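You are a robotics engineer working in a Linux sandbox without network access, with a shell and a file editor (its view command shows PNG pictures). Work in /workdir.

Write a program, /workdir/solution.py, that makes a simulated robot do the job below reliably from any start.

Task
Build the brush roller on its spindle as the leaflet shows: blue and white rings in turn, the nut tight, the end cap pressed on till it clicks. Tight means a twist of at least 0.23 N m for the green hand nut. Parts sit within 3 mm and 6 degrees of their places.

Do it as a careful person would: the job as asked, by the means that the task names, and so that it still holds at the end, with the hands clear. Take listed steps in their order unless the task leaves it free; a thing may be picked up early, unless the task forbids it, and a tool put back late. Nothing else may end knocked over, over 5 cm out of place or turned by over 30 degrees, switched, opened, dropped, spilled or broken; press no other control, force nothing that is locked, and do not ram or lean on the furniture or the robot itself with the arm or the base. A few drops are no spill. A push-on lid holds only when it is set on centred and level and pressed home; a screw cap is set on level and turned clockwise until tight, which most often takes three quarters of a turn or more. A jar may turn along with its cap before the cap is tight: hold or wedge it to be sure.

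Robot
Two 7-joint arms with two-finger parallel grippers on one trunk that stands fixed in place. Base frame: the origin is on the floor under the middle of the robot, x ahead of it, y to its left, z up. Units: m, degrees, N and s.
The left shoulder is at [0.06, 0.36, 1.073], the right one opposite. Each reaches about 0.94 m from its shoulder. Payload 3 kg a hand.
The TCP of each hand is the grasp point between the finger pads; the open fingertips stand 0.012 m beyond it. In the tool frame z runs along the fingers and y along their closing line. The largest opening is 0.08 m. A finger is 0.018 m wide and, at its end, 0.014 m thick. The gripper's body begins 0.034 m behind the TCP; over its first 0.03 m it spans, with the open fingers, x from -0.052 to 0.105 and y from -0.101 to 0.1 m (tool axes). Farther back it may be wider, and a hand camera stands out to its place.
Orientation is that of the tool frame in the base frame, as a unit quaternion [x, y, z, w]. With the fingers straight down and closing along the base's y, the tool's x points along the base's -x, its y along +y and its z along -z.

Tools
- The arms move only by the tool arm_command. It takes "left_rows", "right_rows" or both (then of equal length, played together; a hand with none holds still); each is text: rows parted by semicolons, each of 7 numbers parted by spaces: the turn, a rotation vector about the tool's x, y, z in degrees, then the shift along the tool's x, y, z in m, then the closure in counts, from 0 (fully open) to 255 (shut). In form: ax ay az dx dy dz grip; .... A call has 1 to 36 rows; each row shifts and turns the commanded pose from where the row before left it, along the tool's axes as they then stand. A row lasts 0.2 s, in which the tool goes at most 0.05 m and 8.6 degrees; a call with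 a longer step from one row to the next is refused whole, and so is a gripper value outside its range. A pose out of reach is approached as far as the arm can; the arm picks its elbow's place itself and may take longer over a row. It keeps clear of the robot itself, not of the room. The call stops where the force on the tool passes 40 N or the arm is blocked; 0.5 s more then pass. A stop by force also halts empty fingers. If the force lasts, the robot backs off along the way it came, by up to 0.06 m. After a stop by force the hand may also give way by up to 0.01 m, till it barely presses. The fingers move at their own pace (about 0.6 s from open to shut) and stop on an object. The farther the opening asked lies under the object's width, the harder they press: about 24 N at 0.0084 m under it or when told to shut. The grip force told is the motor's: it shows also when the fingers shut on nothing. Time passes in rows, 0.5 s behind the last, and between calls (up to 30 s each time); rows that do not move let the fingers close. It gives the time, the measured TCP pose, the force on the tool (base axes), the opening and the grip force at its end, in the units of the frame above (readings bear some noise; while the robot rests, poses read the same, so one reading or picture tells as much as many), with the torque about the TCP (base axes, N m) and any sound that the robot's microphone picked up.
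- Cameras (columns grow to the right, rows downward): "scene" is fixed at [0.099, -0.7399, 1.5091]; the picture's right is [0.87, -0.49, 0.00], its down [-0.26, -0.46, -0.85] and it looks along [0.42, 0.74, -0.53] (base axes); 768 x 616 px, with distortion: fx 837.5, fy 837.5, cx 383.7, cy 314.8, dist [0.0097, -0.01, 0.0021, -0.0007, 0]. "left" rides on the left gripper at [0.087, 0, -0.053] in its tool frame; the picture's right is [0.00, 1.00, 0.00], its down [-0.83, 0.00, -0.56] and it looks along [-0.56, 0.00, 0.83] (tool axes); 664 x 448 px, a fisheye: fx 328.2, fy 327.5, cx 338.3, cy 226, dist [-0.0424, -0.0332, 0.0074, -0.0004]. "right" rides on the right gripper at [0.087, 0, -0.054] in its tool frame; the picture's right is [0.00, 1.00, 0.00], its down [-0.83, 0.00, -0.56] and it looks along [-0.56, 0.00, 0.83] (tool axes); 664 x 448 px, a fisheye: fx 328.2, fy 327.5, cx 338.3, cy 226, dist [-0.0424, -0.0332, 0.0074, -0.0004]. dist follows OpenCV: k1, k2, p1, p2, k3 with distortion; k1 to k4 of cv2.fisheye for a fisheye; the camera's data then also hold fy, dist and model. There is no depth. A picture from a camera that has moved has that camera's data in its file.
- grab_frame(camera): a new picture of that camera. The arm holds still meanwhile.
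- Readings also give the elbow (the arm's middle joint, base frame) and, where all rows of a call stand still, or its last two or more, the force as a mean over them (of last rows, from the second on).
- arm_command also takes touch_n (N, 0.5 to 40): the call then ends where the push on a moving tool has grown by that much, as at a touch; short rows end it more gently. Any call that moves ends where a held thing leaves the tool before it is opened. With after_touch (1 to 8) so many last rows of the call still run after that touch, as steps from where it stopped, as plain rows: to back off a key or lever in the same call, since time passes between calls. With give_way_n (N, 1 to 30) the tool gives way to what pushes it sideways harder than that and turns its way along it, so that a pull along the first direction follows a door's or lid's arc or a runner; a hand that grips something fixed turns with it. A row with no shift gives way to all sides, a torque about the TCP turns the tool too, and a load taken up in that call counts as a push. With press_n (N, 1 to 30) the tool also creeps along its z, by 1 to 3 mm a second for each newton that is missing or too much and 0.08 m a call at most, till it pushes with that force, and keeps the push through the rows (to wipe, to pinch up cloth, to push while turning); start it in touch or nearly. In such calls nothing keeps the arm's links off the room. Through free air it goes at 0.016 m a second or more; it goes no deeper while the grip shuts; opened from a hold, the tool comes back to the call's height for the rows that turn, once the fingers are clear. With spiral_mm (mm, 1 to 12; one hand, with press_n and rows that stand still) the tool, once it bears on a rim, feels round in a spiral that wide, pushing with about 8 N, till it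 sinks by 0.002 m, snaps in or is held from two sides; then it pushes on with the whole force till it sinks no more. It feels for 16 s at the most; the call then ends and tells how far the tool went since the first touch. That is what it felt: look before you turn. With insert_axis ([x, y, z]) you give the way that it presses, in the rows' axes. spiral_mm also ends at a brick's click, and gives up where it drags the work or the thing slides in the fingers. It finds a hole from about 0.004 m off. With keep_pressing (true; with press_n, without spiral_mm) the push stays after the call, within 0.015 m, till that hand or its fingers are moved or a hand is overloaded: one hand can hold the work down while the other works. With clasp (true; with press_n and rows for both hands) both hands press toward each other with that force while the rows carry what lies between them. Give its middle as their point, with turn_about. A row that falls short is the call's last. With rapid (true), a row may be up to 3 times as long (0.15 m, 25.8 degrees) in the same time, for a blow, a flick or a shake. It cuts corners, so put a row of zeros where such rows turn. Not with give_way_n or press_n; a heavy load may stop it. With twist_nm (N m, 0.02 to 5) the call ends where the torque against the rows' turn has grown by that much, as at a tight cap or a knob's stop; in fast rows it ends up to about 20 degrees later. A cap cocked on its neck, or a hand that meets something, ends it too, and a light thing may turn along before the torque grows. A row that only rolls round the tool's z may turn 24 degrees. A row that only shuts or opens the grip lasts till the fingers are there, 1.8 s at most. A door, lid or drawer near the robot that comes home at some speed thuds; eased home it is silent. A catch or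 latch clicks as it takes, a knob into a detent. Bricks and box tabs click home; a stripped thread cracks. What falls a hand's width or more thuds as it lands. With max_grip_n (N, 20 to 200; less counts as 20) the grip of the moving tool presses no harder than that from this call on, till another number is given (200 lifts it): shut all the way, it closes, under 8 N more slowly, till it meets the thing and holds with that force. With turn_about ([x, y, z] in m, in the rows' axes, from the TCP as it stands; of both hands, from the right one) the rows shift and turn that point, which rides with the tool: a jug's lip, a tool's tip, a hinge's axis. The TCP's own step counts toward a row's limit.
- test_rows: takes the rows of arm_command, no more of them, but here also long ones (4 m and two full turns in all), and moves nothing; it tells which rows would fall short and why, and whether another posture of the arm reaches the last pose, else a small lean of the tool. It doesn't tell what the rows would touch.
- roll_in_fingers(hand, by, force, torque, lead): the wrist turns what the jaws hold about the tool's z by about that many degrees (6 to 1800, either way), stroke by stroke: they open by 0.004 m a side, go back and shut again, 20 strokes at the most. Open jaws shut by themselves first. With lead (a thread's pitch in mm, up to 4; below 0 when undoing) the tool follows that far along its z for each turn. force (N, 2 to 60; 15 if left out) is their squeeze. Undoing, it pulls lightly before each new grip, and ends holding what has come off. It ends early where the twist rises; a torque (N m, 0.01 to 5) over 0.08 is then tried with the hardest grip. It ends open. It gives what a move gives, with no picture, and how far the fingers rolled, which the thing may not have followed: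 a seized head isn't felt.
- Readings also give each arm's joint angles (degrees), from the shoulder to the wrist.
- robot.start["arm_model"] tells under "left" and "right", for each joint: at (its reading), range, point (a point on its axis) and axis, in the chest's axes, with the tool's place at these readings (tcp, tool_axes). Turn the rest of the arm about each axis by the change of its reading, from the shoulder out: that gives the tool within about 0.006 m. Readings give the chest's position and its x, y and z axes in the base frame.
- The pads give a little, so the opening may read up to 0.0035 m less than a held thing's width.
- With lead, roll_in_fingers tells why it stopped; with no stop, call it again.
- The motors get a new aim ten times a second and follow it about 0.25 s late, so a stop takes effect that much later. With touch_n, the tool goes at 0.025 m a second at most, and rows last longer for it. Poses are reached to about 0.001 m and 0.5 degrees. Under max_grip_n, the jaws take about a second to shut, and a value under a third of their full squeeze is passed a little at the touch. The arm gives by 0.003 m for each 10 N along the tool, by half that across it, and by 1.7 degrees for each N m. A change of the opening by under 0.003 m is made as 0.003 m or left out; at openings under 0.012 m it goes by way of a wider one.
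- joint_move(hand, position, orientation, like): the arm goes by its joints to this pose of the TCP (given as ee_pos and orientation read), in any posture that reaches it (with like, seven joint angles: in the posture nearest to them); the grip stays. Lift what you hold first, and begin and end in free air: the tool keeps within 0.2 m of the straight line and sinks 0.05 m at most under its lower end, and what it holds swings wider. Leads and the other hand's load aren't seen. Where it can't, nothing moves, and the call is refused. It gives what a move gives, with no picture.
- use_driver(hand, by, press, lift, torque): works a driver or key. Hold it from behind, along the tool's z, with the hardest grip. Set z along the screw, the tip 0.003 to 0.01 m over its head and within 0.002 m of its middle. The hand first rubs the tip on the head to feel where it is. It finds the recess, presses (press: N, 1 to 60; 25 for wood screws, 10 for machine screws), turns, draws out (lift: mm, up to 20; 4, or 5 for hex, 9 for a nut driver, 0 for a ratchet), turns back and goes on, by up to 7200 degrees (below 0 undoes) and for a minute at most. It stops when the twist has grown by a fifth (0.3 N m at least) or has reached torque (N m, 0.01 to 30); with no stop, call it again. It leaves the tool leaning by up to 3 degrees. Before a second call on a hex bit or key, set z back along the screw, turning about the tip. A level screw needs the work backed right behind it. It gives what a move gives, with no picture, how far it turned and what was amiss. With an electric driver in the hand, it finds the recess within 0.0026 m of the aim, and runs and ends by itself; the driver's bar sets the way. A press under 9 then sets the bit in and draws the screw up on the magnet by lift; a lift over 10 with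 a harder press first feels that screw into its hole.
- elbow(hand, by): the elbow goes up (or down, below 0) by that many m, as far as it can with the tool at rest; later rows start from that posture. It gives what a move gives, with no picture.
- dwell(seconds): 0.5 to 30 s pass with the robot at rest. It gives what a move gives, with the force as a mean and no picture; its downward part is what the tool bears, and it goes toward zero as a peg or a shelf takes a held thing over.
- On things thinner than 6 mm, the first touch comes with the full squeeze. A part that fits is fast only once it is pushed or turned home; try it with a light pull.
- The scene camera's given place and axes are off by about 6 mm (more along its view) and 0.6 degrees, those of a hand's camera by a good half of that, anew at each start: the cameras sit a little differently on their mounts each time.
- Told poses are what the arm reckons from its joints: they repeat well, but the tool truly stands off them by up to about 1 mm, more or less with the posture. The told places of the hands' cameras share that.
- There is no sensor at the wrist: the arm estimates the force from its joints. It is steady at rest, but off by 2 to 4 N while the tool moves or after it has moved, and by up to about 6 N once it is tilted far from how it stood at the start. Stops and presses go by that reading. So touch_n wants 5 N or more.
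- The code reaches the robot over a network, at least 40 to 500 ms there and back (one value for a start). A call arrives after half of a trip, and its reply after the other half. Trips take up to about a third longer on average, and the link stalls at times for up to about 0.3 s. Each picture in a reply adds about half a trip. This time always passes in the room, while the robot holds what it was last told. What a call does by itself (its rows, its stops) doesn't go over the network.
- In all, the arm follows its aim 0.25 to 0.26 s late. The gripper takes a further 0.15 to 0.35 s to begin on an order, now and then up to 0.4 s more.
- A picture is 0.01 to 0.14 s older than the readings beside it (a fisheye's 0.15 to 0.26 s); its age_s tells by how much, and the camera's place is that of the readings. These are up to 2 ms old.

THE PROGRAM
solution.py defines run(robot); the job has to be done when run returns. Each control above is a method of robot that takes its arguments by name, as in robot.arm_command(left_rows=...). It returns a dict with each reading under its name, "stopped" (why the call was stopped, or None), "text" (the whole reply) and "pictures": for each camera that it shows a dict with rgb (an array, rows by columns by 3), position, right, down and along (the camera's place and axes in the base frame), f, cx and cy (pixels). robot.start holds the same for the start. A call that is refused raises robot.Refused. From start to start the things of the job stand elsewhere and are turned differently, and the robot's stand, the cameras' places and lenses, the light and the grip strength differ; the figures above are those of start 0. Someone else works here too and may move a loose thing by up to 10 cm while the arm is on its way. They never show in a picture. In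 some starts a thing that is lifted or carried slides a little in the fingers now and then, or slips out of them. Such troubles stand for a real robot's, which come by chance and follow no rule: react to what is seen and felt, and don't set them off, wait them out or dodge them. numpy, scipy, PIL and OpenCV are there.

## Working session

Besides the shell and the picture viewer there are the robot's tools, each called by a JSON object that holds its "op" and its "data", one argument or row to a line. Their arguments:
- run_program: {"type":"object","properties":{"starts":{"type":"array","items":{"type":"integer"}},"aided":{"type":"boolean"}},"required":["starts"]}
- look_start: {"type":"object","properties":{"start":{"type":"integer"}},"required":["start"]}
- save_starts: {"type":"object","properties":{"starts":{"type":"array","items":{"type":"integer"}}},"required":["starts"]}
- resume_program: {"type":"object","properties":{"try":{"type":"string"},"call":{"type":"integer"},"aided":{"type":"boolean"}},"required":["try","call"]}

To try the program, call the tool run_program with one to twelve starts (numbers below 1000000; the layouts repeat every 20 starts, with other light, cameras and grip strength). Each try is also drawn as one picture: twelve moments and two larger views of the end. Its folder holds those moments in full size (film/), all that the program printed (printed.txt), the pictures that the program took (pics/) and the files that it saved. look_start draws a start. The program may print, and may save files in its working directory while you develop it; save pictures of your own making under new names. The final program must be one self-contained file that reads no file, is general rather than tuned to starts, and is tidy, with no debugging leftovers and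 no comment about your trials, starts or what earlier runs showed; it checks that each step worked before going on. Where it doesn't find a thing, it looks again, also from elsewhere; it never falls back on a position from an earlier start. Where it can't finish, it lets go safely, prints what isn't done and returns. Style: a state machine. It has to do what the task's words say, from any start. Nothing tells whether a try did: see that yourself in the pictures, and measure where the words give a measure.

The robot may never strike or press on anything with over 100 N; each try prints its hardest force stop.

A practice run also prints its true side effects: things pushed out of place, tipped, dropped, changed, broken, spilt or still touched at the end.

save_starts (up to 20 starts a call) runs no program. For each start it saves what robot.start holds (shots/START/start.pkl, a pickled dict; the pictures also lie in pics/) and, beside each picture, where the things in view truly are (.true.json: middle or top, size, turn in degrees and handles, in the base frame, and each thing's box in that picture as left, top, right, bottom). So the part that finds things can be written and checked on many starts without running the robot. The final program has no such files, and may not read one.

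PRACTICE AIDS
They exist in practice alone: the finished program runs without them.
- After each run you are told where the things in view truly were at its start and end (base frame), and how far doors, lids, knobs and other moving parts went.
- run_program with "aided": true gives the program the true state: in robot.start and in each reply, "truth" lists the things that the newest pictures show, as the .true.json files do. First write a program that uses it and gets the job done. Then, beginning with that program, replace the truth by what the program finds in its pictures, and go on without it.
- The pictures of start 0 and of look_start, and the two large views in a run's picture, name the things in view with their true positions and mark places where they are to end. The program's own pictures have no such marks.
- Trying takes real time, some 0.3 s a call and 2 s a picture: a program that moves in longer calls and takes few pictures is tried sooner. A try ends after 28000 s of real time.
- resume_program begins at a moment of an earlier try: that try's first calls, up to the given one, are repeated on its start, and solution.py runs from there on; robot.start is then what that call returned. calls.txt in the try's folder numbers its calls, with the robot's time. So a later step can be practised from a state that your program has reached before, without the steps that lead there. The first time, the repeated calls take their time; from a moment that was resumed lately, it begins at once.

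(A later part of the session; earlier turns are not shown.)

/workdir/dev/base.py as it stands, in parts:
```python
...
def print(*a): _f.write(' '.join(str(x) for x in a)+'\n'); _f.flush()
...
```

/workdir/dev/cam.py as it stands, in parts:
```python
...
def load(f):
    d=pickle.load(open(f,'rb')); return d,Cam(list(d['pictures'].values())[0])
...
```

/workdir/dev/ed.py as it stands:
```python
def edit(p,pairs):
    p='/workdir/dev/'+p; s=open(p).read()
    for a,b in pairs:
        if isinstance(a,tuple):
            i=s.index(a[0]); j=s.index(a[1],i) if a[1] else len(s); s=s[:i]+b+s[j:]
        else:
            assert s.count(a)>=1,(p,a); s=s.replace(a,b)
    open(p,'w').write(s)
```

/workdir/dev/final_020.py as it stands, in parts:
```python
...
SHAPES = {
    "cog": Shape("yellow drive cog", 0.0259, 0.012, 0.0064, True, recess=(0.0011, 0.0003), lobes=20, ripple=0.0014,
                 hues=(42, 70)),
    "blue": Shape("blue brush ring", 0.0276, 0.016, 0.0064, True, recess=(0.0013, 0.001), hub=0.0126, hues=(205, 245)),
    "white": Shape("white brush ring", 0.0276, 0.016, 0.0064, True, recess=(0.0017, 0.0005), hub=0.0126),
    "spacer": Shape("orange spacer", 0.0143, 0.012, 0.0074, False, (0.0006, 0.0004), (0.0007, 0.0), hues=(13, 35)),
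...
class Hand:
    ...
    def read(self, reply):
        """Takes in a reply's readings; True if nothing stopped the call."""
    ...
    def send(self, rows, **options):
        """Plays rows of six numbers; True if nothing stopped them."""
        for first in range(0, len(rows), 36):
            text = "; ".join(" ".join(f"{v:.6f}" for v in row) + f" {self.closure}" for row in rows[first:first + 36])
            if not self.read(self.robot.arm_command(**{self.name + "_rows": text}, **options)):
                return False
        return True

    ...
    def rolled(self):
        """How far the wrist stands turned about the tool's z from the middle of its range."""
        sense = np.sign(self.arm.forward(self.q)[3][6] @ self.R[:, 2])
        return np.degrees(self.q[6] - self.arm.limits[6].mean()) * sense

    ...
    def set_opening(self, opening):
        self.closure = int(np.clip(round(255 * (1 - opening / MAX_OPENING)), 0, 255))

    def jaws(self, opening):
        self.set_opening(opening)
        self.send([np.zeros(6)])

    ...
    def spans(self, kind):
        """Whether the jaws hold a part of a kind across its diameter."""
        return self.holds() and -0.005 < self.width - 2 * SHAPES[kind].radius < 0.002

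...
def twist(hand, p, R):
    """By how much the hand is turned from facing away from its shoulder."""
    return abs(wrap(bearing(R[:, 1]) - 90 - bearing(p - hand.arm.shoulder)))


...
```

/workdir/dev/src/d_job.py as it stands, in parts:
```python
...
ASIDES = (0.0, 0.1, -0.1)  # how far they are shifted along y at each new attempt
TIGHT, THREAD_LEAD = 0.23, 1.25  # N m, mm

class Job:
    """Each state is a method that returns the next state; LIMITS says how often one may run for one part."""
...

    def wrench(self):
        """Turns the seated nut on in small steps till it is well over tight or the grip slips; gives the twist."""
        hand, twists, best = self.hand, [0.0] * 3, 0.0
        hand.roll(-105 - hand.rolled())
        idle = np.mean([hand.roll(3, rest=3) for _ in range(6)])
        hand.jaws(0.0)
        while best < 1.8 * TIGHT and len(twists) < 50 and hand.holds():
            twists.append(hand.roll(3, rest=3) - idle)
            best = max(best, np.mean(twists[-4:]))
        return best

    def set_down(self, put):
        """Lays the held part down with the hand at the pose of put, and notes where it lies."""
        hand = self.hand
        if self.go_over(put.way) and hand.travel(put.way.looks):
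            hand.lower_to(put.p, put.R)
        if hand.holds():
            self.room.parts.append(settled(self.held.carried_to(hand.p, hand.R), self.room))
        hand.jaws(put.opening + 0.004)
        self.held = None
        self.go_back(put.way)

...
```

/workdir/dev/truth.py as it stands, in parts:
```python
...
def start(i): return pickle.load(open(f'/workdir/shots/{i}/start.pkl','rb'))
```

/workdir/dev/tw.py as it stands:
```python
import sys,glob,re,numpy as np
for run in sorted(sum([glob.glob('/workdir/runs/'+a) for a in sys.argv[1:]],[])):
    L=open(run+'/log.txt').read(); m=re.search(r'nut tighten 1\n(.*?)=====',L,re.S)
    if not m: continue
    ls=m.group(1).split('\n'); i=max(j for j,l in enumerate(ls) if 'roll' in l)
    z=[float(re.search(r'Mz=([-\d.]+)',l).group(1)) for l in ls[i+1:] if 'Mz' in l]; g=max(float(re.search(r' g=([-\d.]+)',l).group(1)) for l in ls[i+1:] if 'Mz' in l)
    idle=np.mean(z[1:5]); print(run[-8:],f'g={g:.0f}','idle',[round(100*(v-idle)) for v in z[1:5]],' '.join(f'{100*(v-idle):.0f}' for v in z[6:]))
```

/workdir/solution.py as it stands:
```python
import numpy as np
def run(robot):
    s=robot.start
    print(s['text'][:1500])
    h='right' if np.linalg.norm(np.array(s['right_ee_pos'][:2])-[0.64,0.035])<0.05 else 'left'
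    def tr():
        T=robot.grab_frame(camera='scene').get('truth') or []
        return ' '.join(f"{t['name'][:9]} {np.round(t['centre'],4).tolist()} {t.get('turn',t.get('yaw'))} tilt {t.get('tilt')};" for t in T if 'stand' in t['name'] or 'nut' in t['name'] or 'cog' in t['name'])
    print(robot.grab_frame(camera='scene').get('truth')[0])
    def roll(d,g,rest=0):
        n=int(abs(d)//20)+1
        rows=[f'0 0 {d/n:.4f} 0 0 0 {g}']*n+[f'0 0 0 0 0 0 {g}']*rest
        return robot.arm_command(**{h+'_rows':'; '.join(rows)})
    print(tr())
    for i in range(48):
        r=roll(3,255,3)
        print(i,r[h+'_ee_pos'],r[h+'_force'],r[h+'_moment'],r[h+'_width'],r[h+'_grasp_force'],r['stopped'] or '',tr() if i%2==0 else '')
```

{"op": "resume_program", "data": {
  "try": "020_start209",
  "call": 439,
  "aided": true
}}

```text
start 209: the program ran to its end; ended at 881 s after 74 calls; force stops 0; side effects: br nut is still touched; picture: runs/021_start209/film.png
truly, at the start (base frame, m): yellow drive cog middle [0.678, 0.287, 0.756], turned 103.0 degrees; stiff blue brush ring middle [0.468, 0.196, 0.748], turned -121.0 degrees; orange spacer middle [0.611, 0.138, 0.756], turned -18.0 degrees; soft white brush ring middle [0.535, -0.053, 0.758], turned -84.0 degrees; orange spacer middle [0.59, 0.194, 0.756], turned 151.0 degrees; stiff blue brush ring middle [0.475, 0.299, 0.753], turned -46.0 degrees; orange spacer middle [0.545, -0.215, 0.756], turned 83.0 degrees; soft white brush ring middle [0.612, -0.18, 0.758], turned 127.0 degrees; orange spacer middle [0.729, -0.203, 0.756], turned -4.0 degrees; stiff blue brush ring middle [0.763, 0.228, 0.758], turned -24.0 degrees; black guard disc middle [0.64, -0.09, 0.754], turned -90.0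 degrees; brass bush middle [0.694, 0.19, 0.756], turned 6.0 degrees; green hand nut middle [0.753, -0.087, 0.757], turned -176.0 degrees; red end cap middle [0.79, -0.131, 0.747], turned 66.0 degrees; spindle stand middle [0.64, 0.035, 0.861], turned -90.0 degrees; scrubber roller kit board middle [0.64, 0.035, 0.745], turned -90.0 degrees
truly, at the end (base frame, m): yellow drive cog middle [0.64, 0.033, 0.792], turned 87.0 degrees; stiff blue brush ring middle [0.64, 0.033, 0.861], turned -153.0 degrees; orange spacer middle [0.64, 0.033, 0.847], turned -44.0 degrees; soft white brush ring middle [0.64, 0.033, 0.834], turned -93.0 degrees; orange spacer middle [0.64, 0.033, 0.903], turned 149.0 degrees; stiff blue brush ring middle [0.64, 0.033, 0.806], turned -93.0 degrees; orange spacer middle [0.64, 0.033, 0.875], turned 100.0 degrees; soft white brush ring middle [0.64, 0.033, 0.889], turned 149.0 degrees; orange spacer middle [0.64, 0.033, 0.82], turned -11.0 degrees; stiff blue brush ring middle [0.64, 0.033, 0.917], turned -33.0 degrees; black guard disc middle [0.64, 0.033, 0.929], turned -93.0 degrees; brass bush middle [0.64, 0.033, 0.943], turned -9.0 degrees; green hand nut middle [0.64, 0.033, 0.956], turned 178.0 degrees; red end cap middle [0.79, -0.131, 0.747], turned 66.0 degrees; spindle stand middle [0.64, 0.033, 0.861], turned -93.0 degrees; scrubber roller kit board middle [0.64, 0.035, 0.745], turned -90.0 degrees
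tilt 0; green han [0.641, 0.034, 0.956] -178.0 tilt 0; spindle s [0.641, 0.034, 0.861] -92.0 tilt 0;
31 [0.641, 0.035, 0.96] [5.6, 1.3, 2.0] [0.07, 0.31, 0.41] 0.0344 30.9  
32 [0.641, 0.0348, 0.9601] [6.2, 2.0, 1.5] [-0.03, 0.09, 0.29] 0.0346 30.9  yellow dr [0.641, 0.034, 0.792] 88.0 tilt 0; green han [0.641, 0.033, 0.956] -179.0 tilt 0; spindle s [0.641, 0.033, 0.861] -92.0 tilt 0;
33 [0.6409, 0.0347, 0.9601] [4.8, 0.2, 2.5] [0.02, 0.4, 0.58] 0.0347 30.6  
34 [0.641, 0.0349, 0.9601] [5.9, 0.3, 1.9] [0.13, 0.17, 0.35] 0.035 30.8  yellow dr [0.641, 0.034, 0.792] 88.0 tilt 0; green han [0.641, 0.033, 0.956] -179.0 tilt 0; spindle s [0.641, 0.033, 0.861] -93.0 tilt 0;
35 [0.6408, 0.0342, 0.9599] [4.0, -0.3, 2.3] [-0.09, 0.16, 0.42] 0.0352 30.4  
36 [0.6408, 0.0343, 0.9599] [4.5, -0.1, 1.7] [-0.1, -0.02, 0.22] 0.0354 31.0  yellow dr [0.641, 0.034, 0.792] 88.0 tilt 0; green han [0.641, 0.033, 0.956] -180.0 tilt 0; spindle s [0.641, 0.033, 0.861] -93.0 tilt 0;
37 [0.6409, 0.0344, 0.9599] [5.2, 0.1, 1.8] [-0.14, 0.08, 0.23] 0.0354 31.2  
38 [0.6409, 0.0343, 0.9599] [5.2, -0.5, 0.6] [-0.21, 0.04, 0.21] 0.0352 31.5  yellow dr [0.641, 0.034, 0.792] 88.0 tilt 0; green han [0.641, 0.033, 0.956] -180.0 tilt 0; spindle s [0.641, 0.033, 0.861] -93.0 tilt 0;
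39 [0.6408, 0.0341, 0.9599] [4.3, -0.4, 1.6] [-0.07, 0.22, 0.13] 0.035 31.4  
40 [0.6406, 0.0338, 0.9599] [3.7, -0.5, 1.8] [-0.02, 0.27, 0.08] 0.0347 30.9  yellow dr [0.641, 0.034, 0.792] 88.0 tilt 0; green han [0.641, 0.033, 0.956] -180.0 tilt 0; spindle s [0.641, 0.033, 0.861] -93.0 tilt 0;
41 [0.6406, 0.0337, 0.96] [4.7, -0.8, 1.7] [-0.04, 0.16, 0.05] 0.0344 31.1  
42 [0.641, 0.034, 0.9601] [5.1, -1.1, 1.5] [0.0, 0.12, 0.59] 0.0344 31.4  yellow dr [0.64, 0.034, 0.792] 88.0 tilt 0; green han [0.64, 0.033, 0.956] 180.0 tilt 0; spindle s [0.64, 0.033, 0.861] -93.0 tilt 0;
43 [0.6408, 0.0339, 0.9601] [0.9, -3.6, 2.7] [-0.17, 0.11, 0.47] 0.0346 30.9  
44 [0.6413, 0.0343, 0.9602] [4.0, -1.0, 2.0] [-0.19, 0.03, 0.48] 0.0347 31.2  yellow dr [0.64, 0.034, 0.792] 88.0 tilt 0; green han [0.64, 0.033, 0.956] 179.0 tilt 0; spindle s [0.64, 0.033, 0.861] -93.0 tilt 0;
45 [0.6411, 0.034, 0.9601] [4.2, -1.0, 2.5] [0.02, 0.12, 0.21] 0.035 30.3  
46 [0.641, 0.0339, 0.9602] [4.2, -2.9, 2.1] [0.01, 0.1, 0.12] 0.0352 30.8  yellow dr [0.64, 0.034, 0.792] 88.0 tilt 0; green han [0.64, 0.033, 0.956] 179.0 tilt 0; spindle s [0.64, 0.033, 0.861] -93.0 tilt 0;
47 [0.6409, 0.0338, 0.9602] [3.8, -3.6, 1.7] [-0.23, -0.01, 0.25] 0.0354 30.5
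```

```bash
cd /workdir && cut -c1-260 runs/021_start209/printed.txt | head -75
```

```text
t: 803.3
left_ee_pos: [0.4204, 0.5194, 1.1]
left_orientation: [0.0, 1.0, 0.0, 0.0]
left_force: [-1.9, 0.7, -1.7]
left_mean force: [-1.86, 0.75, -1.71]
left_moment: [0.01, -0.2, 0.11]
left_width: 0.0795
left_grasp_force: 0.1
left_joint angles: [-40.9, -29.5, 15.2, 142.6, 8.1, 66.2, -30.9]
left_elbow: [0.0092, 0.2869, 1.3871]
right_ee_pos: [0.6405, 0.0348, 0.9599]
right_orientation: [0.998, -0.065, 0.005, -0.007]
right_force: [0.1, -0.7, 1.3]
right_mean force: [-0.85, -1.1, 1.42]
right_moment: [0.09, 0.08, 0.16]
right_width: 0.0354
right_grasp_force: 30.8
right_joint angles: [6.8, 37.9, 34.8, 87.9, -23.4, 60.8, -125.3]
right_elbow: [0.3, -0.2839, 1.2811]
right joints allow a turn about the tool's z of: [260.0, -90.0]
chest position: [0.0001, -0.0, 1.0729]
chest axes: [[1.0, 0.0, 0.0], [0.0, 1.0, 0.0001], [0.0, -0.0001, 1.0]]
{'name': 'yellow drive cog', 'centre': [0.64, 0.035, 0.792], 'size': [0.051, 0.052, 0.012], 'yaw': 91.0, 'tilt': 0, 'foot_top_z': [0.786, 0.798]}
yellow dr [0.64, 0.035, 0.792] 91.0 tilt 0; green han [0.64, 0.035, 0.956] -159.0 tilt 0; spindle s [0.64, 0.035, 0.861] -90.0 tilt 0;
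0 [0.6403, 0.0348, 0.96] [1.6, 2.0, 1.4] [-0.29, 0.11, 0.35] 0.0354 30.8  yellow dr [0.64, 0.035, 0.792] 91.0 tilt 0; green han [0.64, 0.035, 0.956] -160.0 tilt 0; spindle s [0.64, 0.035, 0.861] -90.0 tilt 0;
1 [0.6404, 0.0348, 0.9601] [1.2, 0.0, 1.6] [-0.2, 0.22, 0.31] 0.0354 30.9  
2 [0.6405, 0.0348, 0.96] [0.8, -0.1, 1.7] [-0.12, 0.14, 0.28] 0.035 30.8  yellow dr [0.64, 0.035, 0.792] 91.0 tilt 0; green han [0.64, 0.035, 0.956] -160.0 tilt 0; spindle s [0.64, 0.035, 0.861] -90.0 tilt 0;
3 [0.6406, 0.0347, 0.96] [2.1, 1.7, 1.9] [0.05, 0.03, 0.17] 0.0347 31.3  
4 [0.6406, 0.0347, 0.9601] [-1.0, -5.3, 2.6] [0.11, 0.03, 0.12] 0.0346 31.3  yellow dr [0.64, 0.035, 0.792] 91.0 tilt 0; green han [0.64, 0.035, 0.956] -160.0 tilt 0; spindle s [0.64, 0.035, 0.861] -90.0 tilt 0;
5 [0.6406, 0.0347, 0.96] [0.5, -3.2, 1.8] [-0.27, 0.04, 0.29] 0.0344 31.2  
6 [0.6405, 0.0348, 0.96] [1.0, -3.0, 1.6] [-0.25, 0.17, 0.38] 0.0344 31.2  yellow dr [0.64, 0.035, 0.792] 91.0 tilt 0; green han [0.64, 0.035, 0.956] -163.0 tilt 0; spindle s [0.64, 0.035, 0.861] -90.0 tilt 0;
7 [0.6404, 0.0348, 0.96] [-1.9, -2.7, 1.6] [0.05, -0.04, 0.37] 0.0344 30.8  
8 [0.6405, 0.0347, 0.96] [-2.9, -4.2, 1.7] [0.14, -0.11, 0.46] 0.0344 30.8  yellow dr [0.64, 0.035, 0.792] 91.0 tilt 0; green han [0.64, 0.035, 0.956] -168.0 tilt 0; spindle s [0.64, 0.035, 0.861] -90.0 tilt 0;
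9 [0.6404, 0.0348, 0.96] [0.0, -3.4, 2.4] [0.09, 0.11, 0.42] 0.0344 31.0  
10 [0.6403, 0.0348, 0.96] [2.7, -0.4, 2.6] [0.07, -0.28, 0.53] 0.0344 30.7  yellow dr [0.64, 0.035, 0.792] 90.0 tilt 0; green han [0.64, 0.035, 0.956] -173.0 tilt 0; spindle s [0.64, 0.035, 0.861] -91.0 tilt 0;
11 [0.6398, 0.0353, 0.9599] [3.4, 1.0, 2.5] [0.1, 0.0, 0.36] 0.0347 31.0  
12 [0.6399, 0.0353, 0.9599] [-0.8, -2.2, 2.4] [-0.13, 0.3, 0.24] 0.035 30.9  yellow dr [0.64, 0.035, 0.792] 90.0 tilt 0; green han [0.64, 0.035, 0.956] -174.0 tilt 0; spindle s [0.64, 0.035, 0.861] -91.0 tilt 0;
13 [0.6401, 0.035, 0.9599] [-0.9, -1.8, 3.5] [-0.12, 0.28, 0.3] 0.0352 30.9  
14 [0.6401, 0.035, 0.9599] [-1.8, -2.5, 4.1] [0.04, 0.02, 0.23] 0.0354 31.0  yellow dr [0.64, 0.035, 0.792] 90.0 tilt 0; green han [0.64, 0.035, 0.956] -174.0 tilt 0; spindle s [0.64, 0.035, 0.861] -91.0 tilt 0;
15 [0.64, 0.0351, 0.9599] [1.8, -0.8, 2.2] [-0.15, 0.4, 0.14] 0.0354 31.2  
16 [0.64, 0.0352, 0.96] [2.2, 1.1, 2.1] [-0.13, 0.26, 0.13] 0.0354 31.1  yellow dr [0.64, 0.035, 0.792] 90.0 tilt 0; green han [0.64, 0.035, 0.956] -175.0 tilt 0; spindle s [0.64, 0.035, 0.861] -91.0 tilt 0;
17 [0.6403, 0.0348, 0.96] [-0.6, -3.0, 2.5] [-0.22, 0.6, 0.02] 0.035 31.4  
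18 [0.6399, 0.0355, 0.96] [-1.0, -3.8, 2.0] [-0.1, 0.48, -0.08] 0.0347 30.9  yellow dr [0.64, 0.035, 0.792] 90.0 tilt 0; green han [0.64, 0.035, 0.956] -175.0 tilt 0; spindle s [0.64, 0.035, 0.861] -91.0 tilt 0;
19 [0.6396, 0.0359, 0.9598] [0.5, -1.3, 2.5] [-0.03, 0.56, -0.08] 0.0346 30.9  
20 [0.6397, 0.0358, 0.9598] [2.6, 2.4, 0.8] [0.14, 0.34, 0.46] 0.0344 31.4  yellow dr [0.64, 0.035, 0.792] 90.0 tilt 0; green han [0.64, 0.035, 0.956] -175.0 tilt 0; spindle s [0.64, 0.035, 0.861] -91.0 tilt 0;
21 [0.6408, 0.0345, 0.96] [2.5, -0.9, 2.6] [0.01, 0.83, 0.42] 0.0344 30.8  
22 [0.6405, 0.0352, 0.9601] [-1.0, -3.6, 2.7] [0.11, 0.34, 0.54] 0.0346 31.1  yellow dr [0.641, 0.034, 0.792] 89.0 tilt 0; green han [0.641, 0.034, 0.956] -177.0 tilt 0; spindle s [0.641, 0.034, 0.861] -92.0 tilt 0;
23 [0.6405, 0.0356, 0.96] [2.4, -0.5, 1.0] [0.08, 0.52, 0.52] 0.035 30.8  
24 [0.6406, 0.0356, 0.96] [1.5, -0.4, 0.2] [0.12, 0.1, 0.27] 0.0352 31.0  yellow dr [0.641, 0.034, 0.792] 89.0 tilt 0; green han [0.641, 0.034, 0.956] -177.0 tilt 0; spindle s [0.641, 0.034, 0.861] -92.0 tilt 0;
25 [0.6407, 0.0354, 0.9601] [5.3, 0.4, 0.7] [0.09, 0.31, 0.24] 0.0354 30.5  
26 [0.6407, 0.0353, 0.9601] [4.3, 1.0, 1.4] [0.02, 0.37, 0.21] 0.0354 30.5  yellow dr [0.641, 0.034, 0.792] 89.0 tilt 0; green han [0.641, 0.034, 0.956] -178.0 tilt 0; spindle s [0.641, 0.034, 0.861] -92.0 tilt 0;
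27 [0.6408, 0.0348, 0.9601] [5.0, 1.7, 1.5] [-0.01, 0.23, 0.19] 0.0352 31.2  
28 [0.6408, 0.0344, 0.9597] [5.4, 0.5, 1.9] [-0.04, 0.25, 0.17] 0.035 30.7  yellow dr [0.641, 0.034, 0.792] 89.0 tilt 0; green han [0.641, 0.034, 0.956] -178.0 tilt 0; spindle s [0.641, 0.034, 0.861] -92.0 tilt 0;
29 [0.6407, 0.0349, 0.9601] [5.6, 0.2, 2.3] [0.09, 0.52, 0.19] 0.0347 31.0  
30 [0.6408, 0.0346, 0.96] [5.7, 1.2, 1.8] [0.13, 0.32, 0.07] 0.0346 31.0  yellow dr [0.641, 0.034, 0.792] 89.0 tilt 0; green han [0.641, 0.034, 0.956] -178.0 tilt 0; spindle s [0.641, 0.034, 0.861] -92.0 tilt 0;
31 [0.641, 0.035, 0.96] [5.6, 1.3, 2.0] [0.07, 0.31, 0.41] 0.0344 30.9  
32 [0.641, 0.0348, 0.9601] [6.2, 2.0, 1.5] [-0.03, 0.09, 0.29] 0.0346 30.9  yellow dr [0.641, 0.034, 0.792] 88.0 tilt 0; green han [0.641, 0.033, 0.956] -179.0 tilt 0; spindle s [0.641, 0.033, 0.861] -92.0 tilt 0;
33 [0.6409, 0.0347, 0.9601] [4.8, 0.2, 2.5] [0.02, 0.4, 0.58] 0.0347 30.6  
34 [0.641, 0.0349, 0.9601] [5.9, 0.3, 1.9] [0.13, 0.17, 0.35] 0.035 30.8  yellow dr [0.641, 0.034, 0.792] 88.0 tilt 0; green han [0.641, 0.033, 0.956] -179.0 tilt 0; spindle s [0.641, 0.033, 0.861] -93.0 tilt 0;
35 [0.6408, 0.0342, 0.9599] [4.0, -0.3, 2.3] [-0.09, 0.16, 0.42] 0.0352 30.4  
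36 [0.6408, 0.0343, 0.9599] [4.5, -0.1, 1.7] [-0.1, -0.02, 0.22] 0.0354 31.0  yellow dr [0.641, 0.034, 0.792] 88.0 tilt 0; green han [0.641, 0.033, 0.956] -180.0 tilt 0; spindle s [0.641, 0.033, 0.861] -93.0 tilt 0;
37 [0.6409, 0.0344, 0.9599] [5.2, 0.1, 1.8] [-0.14, 0.08, 0.23] 0.0354 31.2  
38 [0.6409, 0.0343, 0.9599] [5.2, -0.5, 0.6] [-0.21, 0.04, 0.21] 0.0352 31.5  yellow dr [0.641, 0.034, 0.792] 88.0 tilt 0; green han [0.641, 0.033, 0.956] -180.0 tilt 0; spindle s [0.641, 0.033, 0.861] -93.0 tilt 0;
39 [0.6408, 0.0341, 0.9599] [4.3, -0.4, 1.6] [-0.07, 0.22, 0.13] 0.035 31.4  
40 [0.6406, 0.0338, 0.9599] [3.7, -0.5, 1.8] [-0.02, 0.27, 0.08] 0.0347 30.9  yellow dr [0.641, 0.034, 0.792] 88.0 tilt 0; green han [0.641, 0.033, 0.956] -180.0 tilt 0; spindle s [0.641, 0.033, 0.861] -93.0 tilt 0;
41 [0.6406, 0.0337, 0.96] [4.7, -0.8, 1.7] [-0.04, 0.16, 0.05] 0.0344 31.1  
42 [0.641, 0.034, 0.9601] [5.1, -1.1, 1.5] [0.0, 0.12, 0.59] 0.0344 31.4  yellow dr [0.64, 0.034, 0.792] 88.0 tilt 0; green han [0.64, 0.033, 0.956] 180.0 tilt 0; spindle s [0.64, 0.033, 0.861] -93.0 tilt 0;
43 [0.6408, 0.0339, 0.9601] [0.9, -3.6, 2.7] [-0.17, 0.11, 0.47] 0.0346 30.9  
44 [0.6413, 0.0343, 0.9602] [4.0, -1.0, 2.0] [-0.19, 0.03, 0.48] 0.0347 31.2  yellow dr [0.64, 0.034, 0.792] 88.0 tilt 0; green han [0.64, 0.033, 0.956] 179.0 tilt 0; spindle s [0.64, 0.033, 0.861] -93.0 tilt 0;
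45 [0.6411, 0.034, 0.9601] [4.2, -1.0, 2.5] [0.02, 0.12, 0.21] 0.035 30.3  
46 [0.641, 0.0339, 0.9602] [4.2, -2.9, 2.1] [0.01, 0.1, 0.12] 0.0352 30.8  yellow dr [0.64, 0.034, 0.792] 88.0 tilt 0; green han [0.64, 0.033, 0.956] 179.0 tilt 0; spindle s [0.64, 0.033, 0.861] -93.0 tilt 0;
47 [0.6409, 0.0338, 0.9602] [3.8, -3.6, 1.7] [-0.23, -0.01, 0.25] 0.0354 30.5  
```

```bash
cd /workdir/dev && cp final_020.py ../solution.py && cat tnut.py; python tw.py '015*' '016*' '017*' '018*' '019*'; python tnut.py '015*' '016*' '017*' '018*' '019*'
```

```text
from data import *
for run in runs(sys.argv[1]):
    R=recs(run); out=[]
    for r in R:
        if r['tag'].startswith(('12 nut check','12 nut tighten','13 cap align')):
            T=[t for t in r['truth'] or [] if 'nut' in t['name']]
            if T and T[0]['centre'][2]>0.9: out.append((T[0]['yaw'],T[0]['centre'][2]))
    S=[t['yaw'] for t in R[-1]['truth'] or [] if 'stand' in t['name']]
    if out: print(run[-12:],out[0],out[-1],'turned',(out[0][0]-out[-1][0]+180)%360-180,'stand',S)
start107 g=24 idle [-4, 0, 0, 3] 23 28 35 31 34 48 45
start109 g=33 idle [2, 5, -3, -3] 3 19 16 29 35 35 33 31 37 -3 34 26 18 26 20 19 15 -1 20 60 47
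start111 g=37 idle [1, 4, -7, 2] 17 18 11 21 24 39 50 54
start117 g=36 idle [-1, 2, -2, 0] 21 18 17 13 40 37 40 49
_start66 g=26 idle [-6, 5, -2, 2] -2 30 18 38 42 38 20 25 36 22 30 26 14 5 12 44 30 18 22 20 11 16 18 5 -6 38 55 50
_start69 g=40 idle [11, 2, -5, -6] 24 34 32 12 20 -6 14 34 40 40 50
start100 g=24 idle [7, 2, 6, -15] 12 21 11 40 38 12 22 10 16 20 -1 6 11 -10 35 31 8 19 23 4 7 -5 3 -14 22 55 20 19 35 19 12 2 -5 -7 18 25 30 20 1 13 20 24 -16 -14 3 14 32 19
start101 g=38 idle [7, 0, -5, -1] 11 16 6 46 36 50
start102 g=41 idle [1, -4, -1, 3] 29 17 35 52 35
start103 g=26 idle [-3, -3, 2, 5] 38 38 30 31 25 16 2 26 27 46 49
start104 g=44 idle [19, 6, -13, -11] 28 25 43 70
start117 g=38 idle [-1, 4, -5, 2] 31 37 33 29 44 46 29 40 17 23 15 13 7 8 38 56 47
start105 g=42 idle [-1, -4, 0, 4] 6 14 33 26 41 36 36 35 36 31 11 2 30 44 62 31
start108 g=30 idle [7, 0, -2, -6] 1 2 20 12 19 24 24 30 23 39 56 42 23 31 22 30 27 23 7 -4 39 49 27 35 25 26 14 3 14 3 26 58 40 40
start110 g=29 idle [2, -2, -4, 4] 32 32 60 70 38 57
start112 g=45 idle [1, 3, -4, -1] -3 -6 33 19 10 20 28 32 30 37 24 50 52
start113 g=41 idle [-6, 2, 2, 2] -2 -2 26 29 14 18 18 10 22 36 32 40 42 56
start114 g=30 idle [12, 8, -8, -11] 8 11 29 37 31 54 36 52
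start115 g=32 idle [2, -1, 0, 0] -3 -10 34 42 31 49 51
015_start107 (-5.0, 0.964) (-39.0, 0.956) turned 34.0 stand [-90.0]
015_start109 (-156.0, 0.964) (160.0, 0.956) turned 44.0 stand [-91.0]
015_start111 (27.0, 0.964) (-5.0, 0.956) turned 32.0 stand [-91.0]
015_start117 (148.0, 0.964) (101.0, 0.956) turned 47.0 stand [-91.0]
/015_start66 (-95.0, 0.964) (-136.0, 0.956) turned 41.0 stand [-91.0]
/015_start69 (-136.0, 0.964) (-173.0, 0.956) turned 37.0 stand [-91.0]
```

```bash
cd /workdir && for r in 016 017 018 019; do python - <<EOF
import subprocess
print(subprocess.run("cd dev && python tnut.py '${r}*'",shell=True,capture_output=True,text=True).stdout,end='')
EOF
done; cat > solution.py <<'EOF'
import numpy as np
def run(robot):
    h='right'
    def tr():
        T=robot.grab_frame(camera='scene').get('truth') or []
        return ' '.join(f"{t['name'][:9]} {np.round(t['centre'],4).tolist()} {t.get('turn',t.get('yaw'))} tilt {t.get('tilt')};" for t in T if 'stand' in t['name'] or 'nut' in t['name'])
    def roll(d,g,rest=0):
        n=int(abs(d)//20)+1
        rows=[f'0 0 {d/n:.4f} 0 0 0 {g}']*n+[f'0 0 0 0 0 0 {g}']*rest
        return robot.arm_command(**{h+'_rows':'; '.join(rows)})
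    for i in range(47):
        r=roll(3,255,3)
        print(i,r['t'],r[h+'_ee_pos'],r[h+'_force'],r[h+'_moment'],r[h+'_width'],r['stopped'] or '')
    print(tr())
EOF
```

```text
016_start100 (165.0, 0.964) (131.0, 0.956) turned 34.0 stand [-90.0]
016_start101 (-100.0, 0.964) (-128.0, 0.956) turned 28.0 stand [-90.0]
016_start102 (-34.0, 0.964) (-68.0, 0.956) turned 34.0 stand [-90.0]
016_start103 (-136.0, 0.964) (-170.0, 0.956) turned 34.0 stand [-91.0]
016_start104 (81.0, 0.964) (49.0, 0.956) turned 32.0 stand [-90.0]
016_start117 (147.0, 0.964) (107.0, 0.956) turned 40.0 stand [-91.0]
017_start105 (-52.0, 0.964) (-90.0, 0.956) turned 38.0 stand [-91.0]
017_start108 (170.0, 0.964) (130.0, 0.956) turned 40.0 stand [-91.0]
017_start110 (19.0, 0.964) (-14.0, 0.956) turned 33.0 stand [-91.0]
017_start112 (-170.0, 0.964) (150.0, 0.956) turned 40.0 stand [-91.0]
018_start113 (41.0, 0.964) (4.0, 0.956) turned 37.0 stand [-90.0]
018_start114 (-158.0, 0.964) (169.0, 0.956) turned 33.0 stand [-90.0]
018_start115 (-119.0, 0.964) (-154.0, 0.956) turned 35.0 stand [-92.0]
```

{"op": "resume_program", "data": {
  "try": "020_start209",
  "call": 439,
  "aided": true
}}

```text
start 209: the program ran to its end; ended at 874 s after 48 calls; force stops 0; side effects: br nut is still touched; picture: runs/022_start209/film.png
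truly, at the start (base frame, m): yellow drive cog middle [0.678, 0.287, 0.756], turned 103.0 degrees; stiff blue brush ring middle [0.468, 0.196, 0.748], turned -121.0 degrees; orange spacer middle [0.611, 0.138, 0.756], turned -18.0 degrees; soft white brush ring middle [0.535, -0.053, 0.758], turned -84.0 degrees; orange spacer middle [0.59, 0.194, 0.756], turned 151.0 degrees; stiff blue brush ring middle [0.475, 0.299, 0.753], turned -46.0 degrees; orange spacer middle [0.545, -0.215, 0.756], turned 83.0 degrees; soft white brush ring middle [0.612, -0.18, 0.758], turned 127.0 degrees; orange spacer middle [0.729, -0.203, 0.756], turned -4.0 degrees; stiff blue brush ring middle [0.763, 0.228, 0.758], turned -24.0 degrees; black guard disc middle [0.64, -0.09, 0.754], turned -90.0 degrees; brass bush middle [0.694, 0.19, 0.756], turned 6.0 degrees; green hand nut middle [0.753, -0.087, 0.757], turned -176.0 degrees; red end cap middle [0.79, -0.131, 0.747], turned 66.0 degrees; spindle stand middle [0.64, 0.035, 0.861], turned -90.0 degrees; scrubber roller kit board middle [0.64, 0.035, 0.745], turned -90.0 degrees
truly, at the end (base frame, m): yellow drive cog middle [0.634, 0.028, 0.797], turned 83.0 degrees; stiff blue brush ring middle [0.628, 0.026, 0.867], turned -158.0 degrees; orange spacer middle [0.629, 0.026, 0.853], turned -49.0 degrees; soft white brush ring middle [0.63, 0.026, 0.839], turned -98.0 degrees; orange spacer middle [0.624, 0.026, 0.908], turned 142.0 degrees; stiff blue brush ring middle [0.632, 0.027, 0.811], turned -98.0 degrees; orange spacer middle [0.626, 0.026, 0.88], turned 94.0 degrees; soft white brush ring middle [0.626, 0.026, 0.894], turned 142.0 degrees; orange spacer middle [0.632, 0.027, 0.825], turned -17.0 degrees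; stiff blue brush ring middle [0.623, 0.026, 0.922], turned -38.0 degrees; black guard disc middle [0.622, 0.025, 0.935], turned -98.0 degrees; brass bush middle [0.622, 0.025, 0.948], turned -14.0 degrees; green hand nut middle [0.621, 0.025, 0.961], turned 174.0 degrees; red end cap middle [0.79, -0.131, 0.747], turned 66.0 degrees; spindle stand middle [0.628, 0.026, 0.867], turned -98.0 degrees; scrubber roller kit board middle [0.64, 0.035, 0.745], turned -90.0 degrees
9601] [0.4, 0.1, -0.2] [0.09, -0.05, -0.01] 0.0352 
18 832.1 [0.64, 0.0354, 0.9602] [1.6, 0.8, -0.3] [-0.09, 0.13, 0.06] 0.0349 
19 833.6 [0.64, 0.0357, 0.9603] [2.7, 1.4, -0.9] [-0.19, 0.35, -0.1] 0.0346 
20 835.1 [0.64, 0.036, 0.9604] [1.5, 3.2, 0.3] [-0.22, 0.25, 0.14] 0.0344 
21 836.5 [0.6412, 0.0347, 0.9606] [3.5, 1.0, 0.4] [-0.03, 0.27, 0.33] 0.0344 
22 838.0 [0.6413, 0.0349, 0.9606] [3.2, 0.6, 0.0] [-0.04, 0.3, 0.48] 0.0344 
23 839.5 [0.6414, 0.0343, 0.9606] [3.7, 0.0, -2.4] [0.03, -0.18, 0.25] 0.0346 
24 840.9 [0.6414, 0.035, 0.9607] [3.7, 0.1, 0.1] [0.05, 0.19, 0.4] 0.0349 
25 842.4 [0.6416, 0.0347, 0.9608] [3.6, 0.6, 0.5] [0.05, 0.3, 0.19] 0.035 
26 843.8 [0.6417, 0.0356, 0.9609] [4.2, -0.3, 0.1] [0.11, 0.31, 0.32] 0.0352 
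27 845.3 [0.6422, 0.0351, 0.961] [4.4, 0.2, 0.7] [0.12, 0.22, 0.34] 0.0354 
28 846.8 [0.6422, 0.0343, 0.9608] [4.7, -1.6, 1.1] [0.12, 0.34, 0.27] 0.0354 
29 848.2 [0.6416, 0.0351, 0.9613] [5.5, 0.1, 1.4] [0.15, 0.1, 0.07] 0.035 
30 849.7 [0.6422, 0.0346, 0.9612] [5.2, -1.0, 1.0] [0.06, 0.03, 0.17] 0.0349 
31 851.1 [0.6424, 0.0345, 0.9613] [5.2, 0.0, 0.2] [0.05, -0.05, 0.11] 0.0346 
32 852.6 [0.6424, 0.0339, 0.9611] [5.5, -0.9, -0.5] [-0.03, -0.05, 0.06] 0.0344 
33 854.1 [0.6421, 0.0343, 0.9613] [5.5, -0.9, 0.5] [0.04, 0.18, 0.48] 0.0342 
34 855.6 [0.6417, 0.0328, 0.9609] [2.9, -3.9, 1.2] [0.02, 0.26, 0.15] 0.0342 
35 857.0 [0.6418, 0.033, 0.9609] [2.1, -3.8, 1.6] [-0.13, 0.33, 0.45] 0.0346 
36 858.5 [0.6419, 0.0332, 0.9611] [4.7, -1.6, 1.7] [-0.06, -0.01, 0.44] 0.0347 
37 860.0 [0.642, 0.0339, 0.9613] [6.0, -0.8, 1.1] [-0.03, -0.14, 0.36] 0.035 
38 861.5 [0.6417, 0.0348, 0.9616] [5.1, 0.1, 1.7] [-0.06, -0.08, 0.56] 0.035 
39 863.0 [0.6418, 0.0354, 0.9619] [5.0, 1.4, -0.4] [0.09, -0.16, 0.21] 0.0349 
40 864.4 [0.6422, 0.0353, 0.9621] [5.0, 1.4, 0.0] [-0.03, -0.17, 0.22] 0.0346 
41 865.9 [0.6424, 0.0346, 0.9626] [6.5, 1.5, 0.4] [-0.16, -0.21, 0.23] 0.0342 
42 867.4 [0.6425, 0.0349, 0.963] [5.9, 1.2, 0.4] [-0.16, -0.2, 0.31] 0.0341 
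43 868.8 [0.6427, 0.0351, 0.9631] [6.7, 2.1, 1.7] [-0.05, -0.05, 0.42] 0.0339 
44 870.3 [0.6425, 0.0349, 0.9633] [7.0, 1.6, 2.1] [-0.14, -0.16, 0.36] 0.0339 
45 871.9 [0.6444, 0.0368, 0.9648] [4.8, 3.4, -0.7] [-0.04, -0.08, 0.07] 0.0 stopped in row 4 (right hand): the held thing left the tool; the commanded pose is now the measured one
46 873.4 [0.6442, 0.0372, 0.9648] [5.1, 3.7, -0.4] [-0.06, -0.05, 0.04] 0.0 
green han [0.621, 0.025, 0.961] 174.0 tilt 5; spindle s [0.628, 0.026, 0.867] -98.0 tilt 5;
```

```bash
cd /workdir
cd dev && python - <<'EOF'
from ed import edit
edit('src/d_job.py',[
(('    def wrench(self):','    def set_down(self'),'''    def wrench(self):
        """Turns the seated nut on till it is well over tight, or tight with a whole stroke to spare; gives the twist.

        The strokes are short, since fingers that slip for long work the nut sideways and tilt the stand.
        """
        hand, twists, best = self.hand, [0.0] * 3, 0.0
        hand.roll(-105 - hand.rolled())
        idle = np.mean([hand.roll(3, rest=3) for _ in range(6)])
        for _ in range(4):
            was_tight = best > TIGHT
            hand.jaws(0.0)
            for _ in range(12):
                if best < WELL_TIGHT and hand.spans("nut"):
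                    twists.append(hand.roll(3, rest=3) - idle)
                    best = max(best, np.mean(twists[-4:]))
            hand.jaws(2 * SHAPES["nut"].radius + 0.016)
            if was_tight or best >= WELL_TIGHT:
                break
        return best

'''),
('TIGHT, THREAD_LEAD = 0.23, 1.25  # N m, mm','TIGHT, WELL_TIGHT = 0.23, 0.41  # N m\nTHREAD_LEAD = 1.25  # mm'),
])
EOF
cat > wtest.py <<'EOF'


def run(robot):
    import pickle
    model=pickle.load(open('/workdir/shots/9/start.pkl','rb'))
    for k in ('arm_model',): robot.start.setdefault(k,model[k])
    job=Job(robot); job.step=12
    job.hand=hand=min(job.hands,key=lambda h:abs(h.p[2]-0.96))
    hand.set_opening(hand.width)
    def tr():
        T=robot.grab_frame(camera='scene').get('truth') or []
        return ' '.join(f"{t['name'][:9]} {np.round(t['centre'],4).tolist()} {t.get('yaw')} tilt {t.get('tilt')};" for t in T if 'stand' in t['name'] or 'nut' in t['name'])
    out=[tr()]
    if ROLL:
        for _ in range(5):
            z=hand.p[2]
            reply = robot.roll_in_fingers(hand=hand.name, by=1800, force=20, torque=TIGHT + 0.07, lead=THREAD_LEAD)
            if not hand.read(reply): break
        out.append(tr())
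    series=[]; roll=hand.roll; jaws=hand.jaws
    def r(d,rest=0):
        x=roll(d,rest); series.append(f'{100*x:.0f}'); return x
    def j(o):
        jaws(o); series.append('|' if o else f'<{hand.width}>')
        if o: out.append(tr())
    hand.roll=r; hand.jaws=j
    for _ in range(WAIT): hand.send([np.zeros(6)])
    best=job.wrench()
    print('\n'.join(out)); print(' '.join(series),'best',best)
EOF
ls /workdir/shots | head -3; (cat src/*.py wtest.py; echo "ROLL=True; WAIT=0") > ../solution.py; grep -n roll_in ../runs/020_start205/calls.txt
```

```text
0
1
10
385:385 570.0 s roll_in_fingers
386:386 631.0 s roll_in_fingers
387:387 666.9 s roll_in_fingers
```

{"op": "resume_program", "data": {
  "try": "020_start209",
  "call": 428,
  "aided": true
}}

```text
start 209: the program ran to its end; ended at 843 s after 42 calls; force stops 0; side effects: none; picture: runs/023_start209/film.png
truly, at the start (base frame, m): yellow drive cog middle [0.678, 0.287, 0.756], turned 103.0 degrees; stiff blue brush ring middle [0.468, 0.196, 0.748], turned -121.0 degrees; orange spacer middle [0.611, 0.138, 0.756], turned -18.0 degrees; soft white brush ring middle [0.535, -0.053, 0.758], turned -84.0 degrees; orange spacer middle [0.59, 0.194, 0.756], turned 151.0 degrees; stiff blue brush ring middle [0.475, 0.299, 0.753], turned -46.0 degrees; orange spacer middle [0.545, -0.215, 0.756], turned 83.0 degrees; soft white brush ring middle [0.612, -0.18, 0.758], turned 127.0 degrees; orange spacer middle [0.729, -0.203, 0.756], turned -4.0 degrees; stiff blue brush ring middle [0.763, 0.228, 0.758], turned -24.0 degrees; black guard disc middle [0.64, -0.09, 0.754], turned -90.0 degrees; brass bush middle [0.694, 0.19, 0.756], turned 6.0 degrees; green hand nut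 middle [0.753, -0.087, 0.757], turned -176.0 degrees; red end cap middle [0.79, -0.131, 0.747], turned 66.0 degrees; spindle stand middle [0.64, 0.035, 0.861], turned -90.0 degrees; scrubber roller kit board middle [0.64, 0.035, 0.745], turned -90.0 degrees
truly, at the end (base frame, m): yellow drive cog middle [0.64, 0.035, 0.792], turned 90.0 degrees; stiff blue brush ring middle [0.641, 0.034, 0.861], turned -150.0 degrees; orange spacer middle [0.641, 0.034, 0.847], turned -41.0 degrees; soft white brush ring middle [0.641, 0.034, 0.834], turned -90.0 degrees; orange spacer middle [0.641, 0.035, 0.903], turned 152.0 degrees; stiff blue brush ring middle [0.64, 0.034, 0.806], turned -91.0 degrees; orange spacer middle [0.641, 0.035, 0.875], turned 103.0 degrees; soft white brush ring middle [0.641, 0.035, 0.889], turned 152.0 degrees; orange spacer middle [0.641, 0.034, 0.82], turned -9.0 degrees; stiff blue brush ring middle [0.64, 0.034, 0.917], turned -30.0 degrees; black guard disc middle [0.64, 0.034, 0.929], turned -90.0 degrees; brass bush middle [0.641, 0.035, 0.943], turned -6.0 degrees; green hand nut middle [0.64, 0.034, 0.956], turned -177.0 degrees; red end cap middle [0.79, -0.131, 0.747], turned 66.0 degrees; spindle stand middle [0.64, 0.034, 0.861], turned -91.0 degrees; scrubber roller kit board middle [0.64, 0.035, 0.745], turned -90.0 degrees
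green han [0.64, 0.035, 0.964] -136.0 tilt 0; spindle s [0.64, 0.035, 0.861] -90.0 tilt 0;
green han [0.64, 0.035, 0.956] -157.0 tilt 0; spindle s [0.64, 0.035, 0.861] -90.0 tilt 0;
green han [0.64, 0.035, 0.956] -175.0 tilt 0; spindle s [0.64, 0.035, 0.861] -90.0 tilt 0;
green han [0.64, 0.034, 0.956] -177.0 tilt 0; spindle s [0.64, 0.034, 0.861] -91.0 tilt 0;
16 12 8 11 14 12 5 <0.0354> 30 20 11 0 13 30 31 36 36 49 37 48 | <0.0346> 34 36 21 26 25 14 11 -9 26 29 30 50 | best 0.32166666666666666
```

{"op": "resume_program", "data": {
  "try": "020_start205",
  "call": 384,
  "aided": true
}}

```text
start 205: the program ran to its end; ended at 716 s after 42 calls; force stops 0; side effects: none; picture: runs/024_start205/film.png
truly, at the start (base frame, m): yellow drive cog middle [0.763, 0.174, 0.756], turned -26.0 degrees; stiff blue brush ring middle [0.47, 0.152, 0.748], turned -119.0 degrees; orange spacer middle [0.745, 0.32, 0.756], turned -81.0 degrees; soft white brush ring middle [0.552, -0.04, 0.758], turned -90.0 degrees; orange spacer middle [0.66, 0.195, 0.756], turned 60.0 degrees; stiff blue brush ring middle [0.558, 0.203, 0.758], turned -104.0 degrees; orange spacer middle [0.538, -0.197, 0.756], turned -32.0 degrees; soft white brush ring middle [0.552, -0.125, 0.758], turned -90.0 degrees; orange spacer middle [0.772, -0.078, 0.756], turned -88.0 degrees; stiff blue brush ring middle [0.669, 0.304, 0.758], turned -117.0 degrees; black guard disc middle [0.65, -0.12, 0.754], turned -178.0 degrees; brass bush middle [0.753, 0.262, 0.756], turned -123.0 degrees; green hand nut middle [0.74, -0.003, 0.757], turned -75.0 degrees; red end cap middle [0.544, 0.073, 0.757], turned 179.0 degrees; spindle stand middle [0.64, 0.085, 0.861], turned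 -90.0 degrees; scrubber roller kit board middle [0.64, 0.085, 0.745], turned -90.0 degrees
truly, at the end (base frame, m): yellow drive cog middle [0.64, 0.085, 0.792], turned -30.0 degrees; stiff blue brush ring middle [0.639, 0.085, 0.806], turned -150.0 degrees; orange spacer middle [0.639, 0.085, 0.847], turned -80.0 degrees; soft white brush ring middle [0.64, 0.085, 0.889], turned -90.0 degrees; orange spacer middle [0.64, 0.086, 0.82], turned 80.0 degrees; stiff blue brush ring middle [0.64, 0.085, 0.861], turned -90.0 degrees; orange spacer middle [0.64, 0.085, 0.903], turned -12.0 degrees; soft white brush ring middle [0.64, 0.085, 0.834], turned -90.0 degrees; orange spacer middle [0.64, 0.085, 0.875], turned -68.0 degrees; stiff blue brush ring middle [0.64, 0.085, 0.917], turned -150.0 degrees; black guard disc middle [0.64, 0.085, 0.929], turned -148.0 degrees; brass bush middle [0.64, 0.085, 0.943], turned -143.0 degrees; green hand nut middle [0.64, 0.085, 0.956], turned -84.0 degrees; red end cap middle [0.544, 0.073, 0.757], turned 179.0 degrees; spindle stand middle [0.64, 0.085, 0.861], turned -90.0 degrees; scrubber roller kit board middle [0.64, 0.085, 0.745], turned -90.0 degrees
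green han [0.64, 0.085, 0.964] -54.0 tilt 0; spindle s [0.64, 0.085, 0.861] -90.0 tilt 0;
green han [0.64, 0.085, 0.956] -71.0 tilt 0; spindle s [0.64, 0.085, 0.861] -90.0 tilt 0;
green han [0.64, 0.085, 0.956] -82.0 tilt 0; spindle s [0.64, 0.085, 0.861] -90.0 tilt 0;
green han [0.64, 0.085, 0.956] -84.0 tilt 0; spindle s [0.64, 0.085, 0.861] -90.0 tilt 0;
5 -7 -8 1 -2 12 6 <0.0352> 28 20 10 23 19 5 7 14 27 35 36 19 | <0.0348> 26 26 31 31 17 31 19 17 5 42 48 19 | best 0.2891666666666667
```

```bash
cd /workdir/dev && python - <<'EOF'
from ed import edit
edit('src/d_job.py',[
('''        """Turns the seated nut on till it is well over tight, or tight with a whole stroke to spare; gives the twist.
''','''        """Turns the seated nut on till it is well over tight, or as far as the grip allows; gives the twist reached.
'''),
('''            was_tight = best > TIGHT
''',''),
('if was_tight or best >= WELL_TIGHT:','if best >= WELL_TIGHT:'),
])
EOF
sed -i 's/    best=job.wrench()/    best=[job.wrench() for _ in range(REPEAT)]/' wtest.py
(cat src/*.py wtest.py; echo "ROLL=True; WAIT=0; REPEAT=6; WELL_TIGHT=9") > ../solution.py
```

```text
(no output)
```

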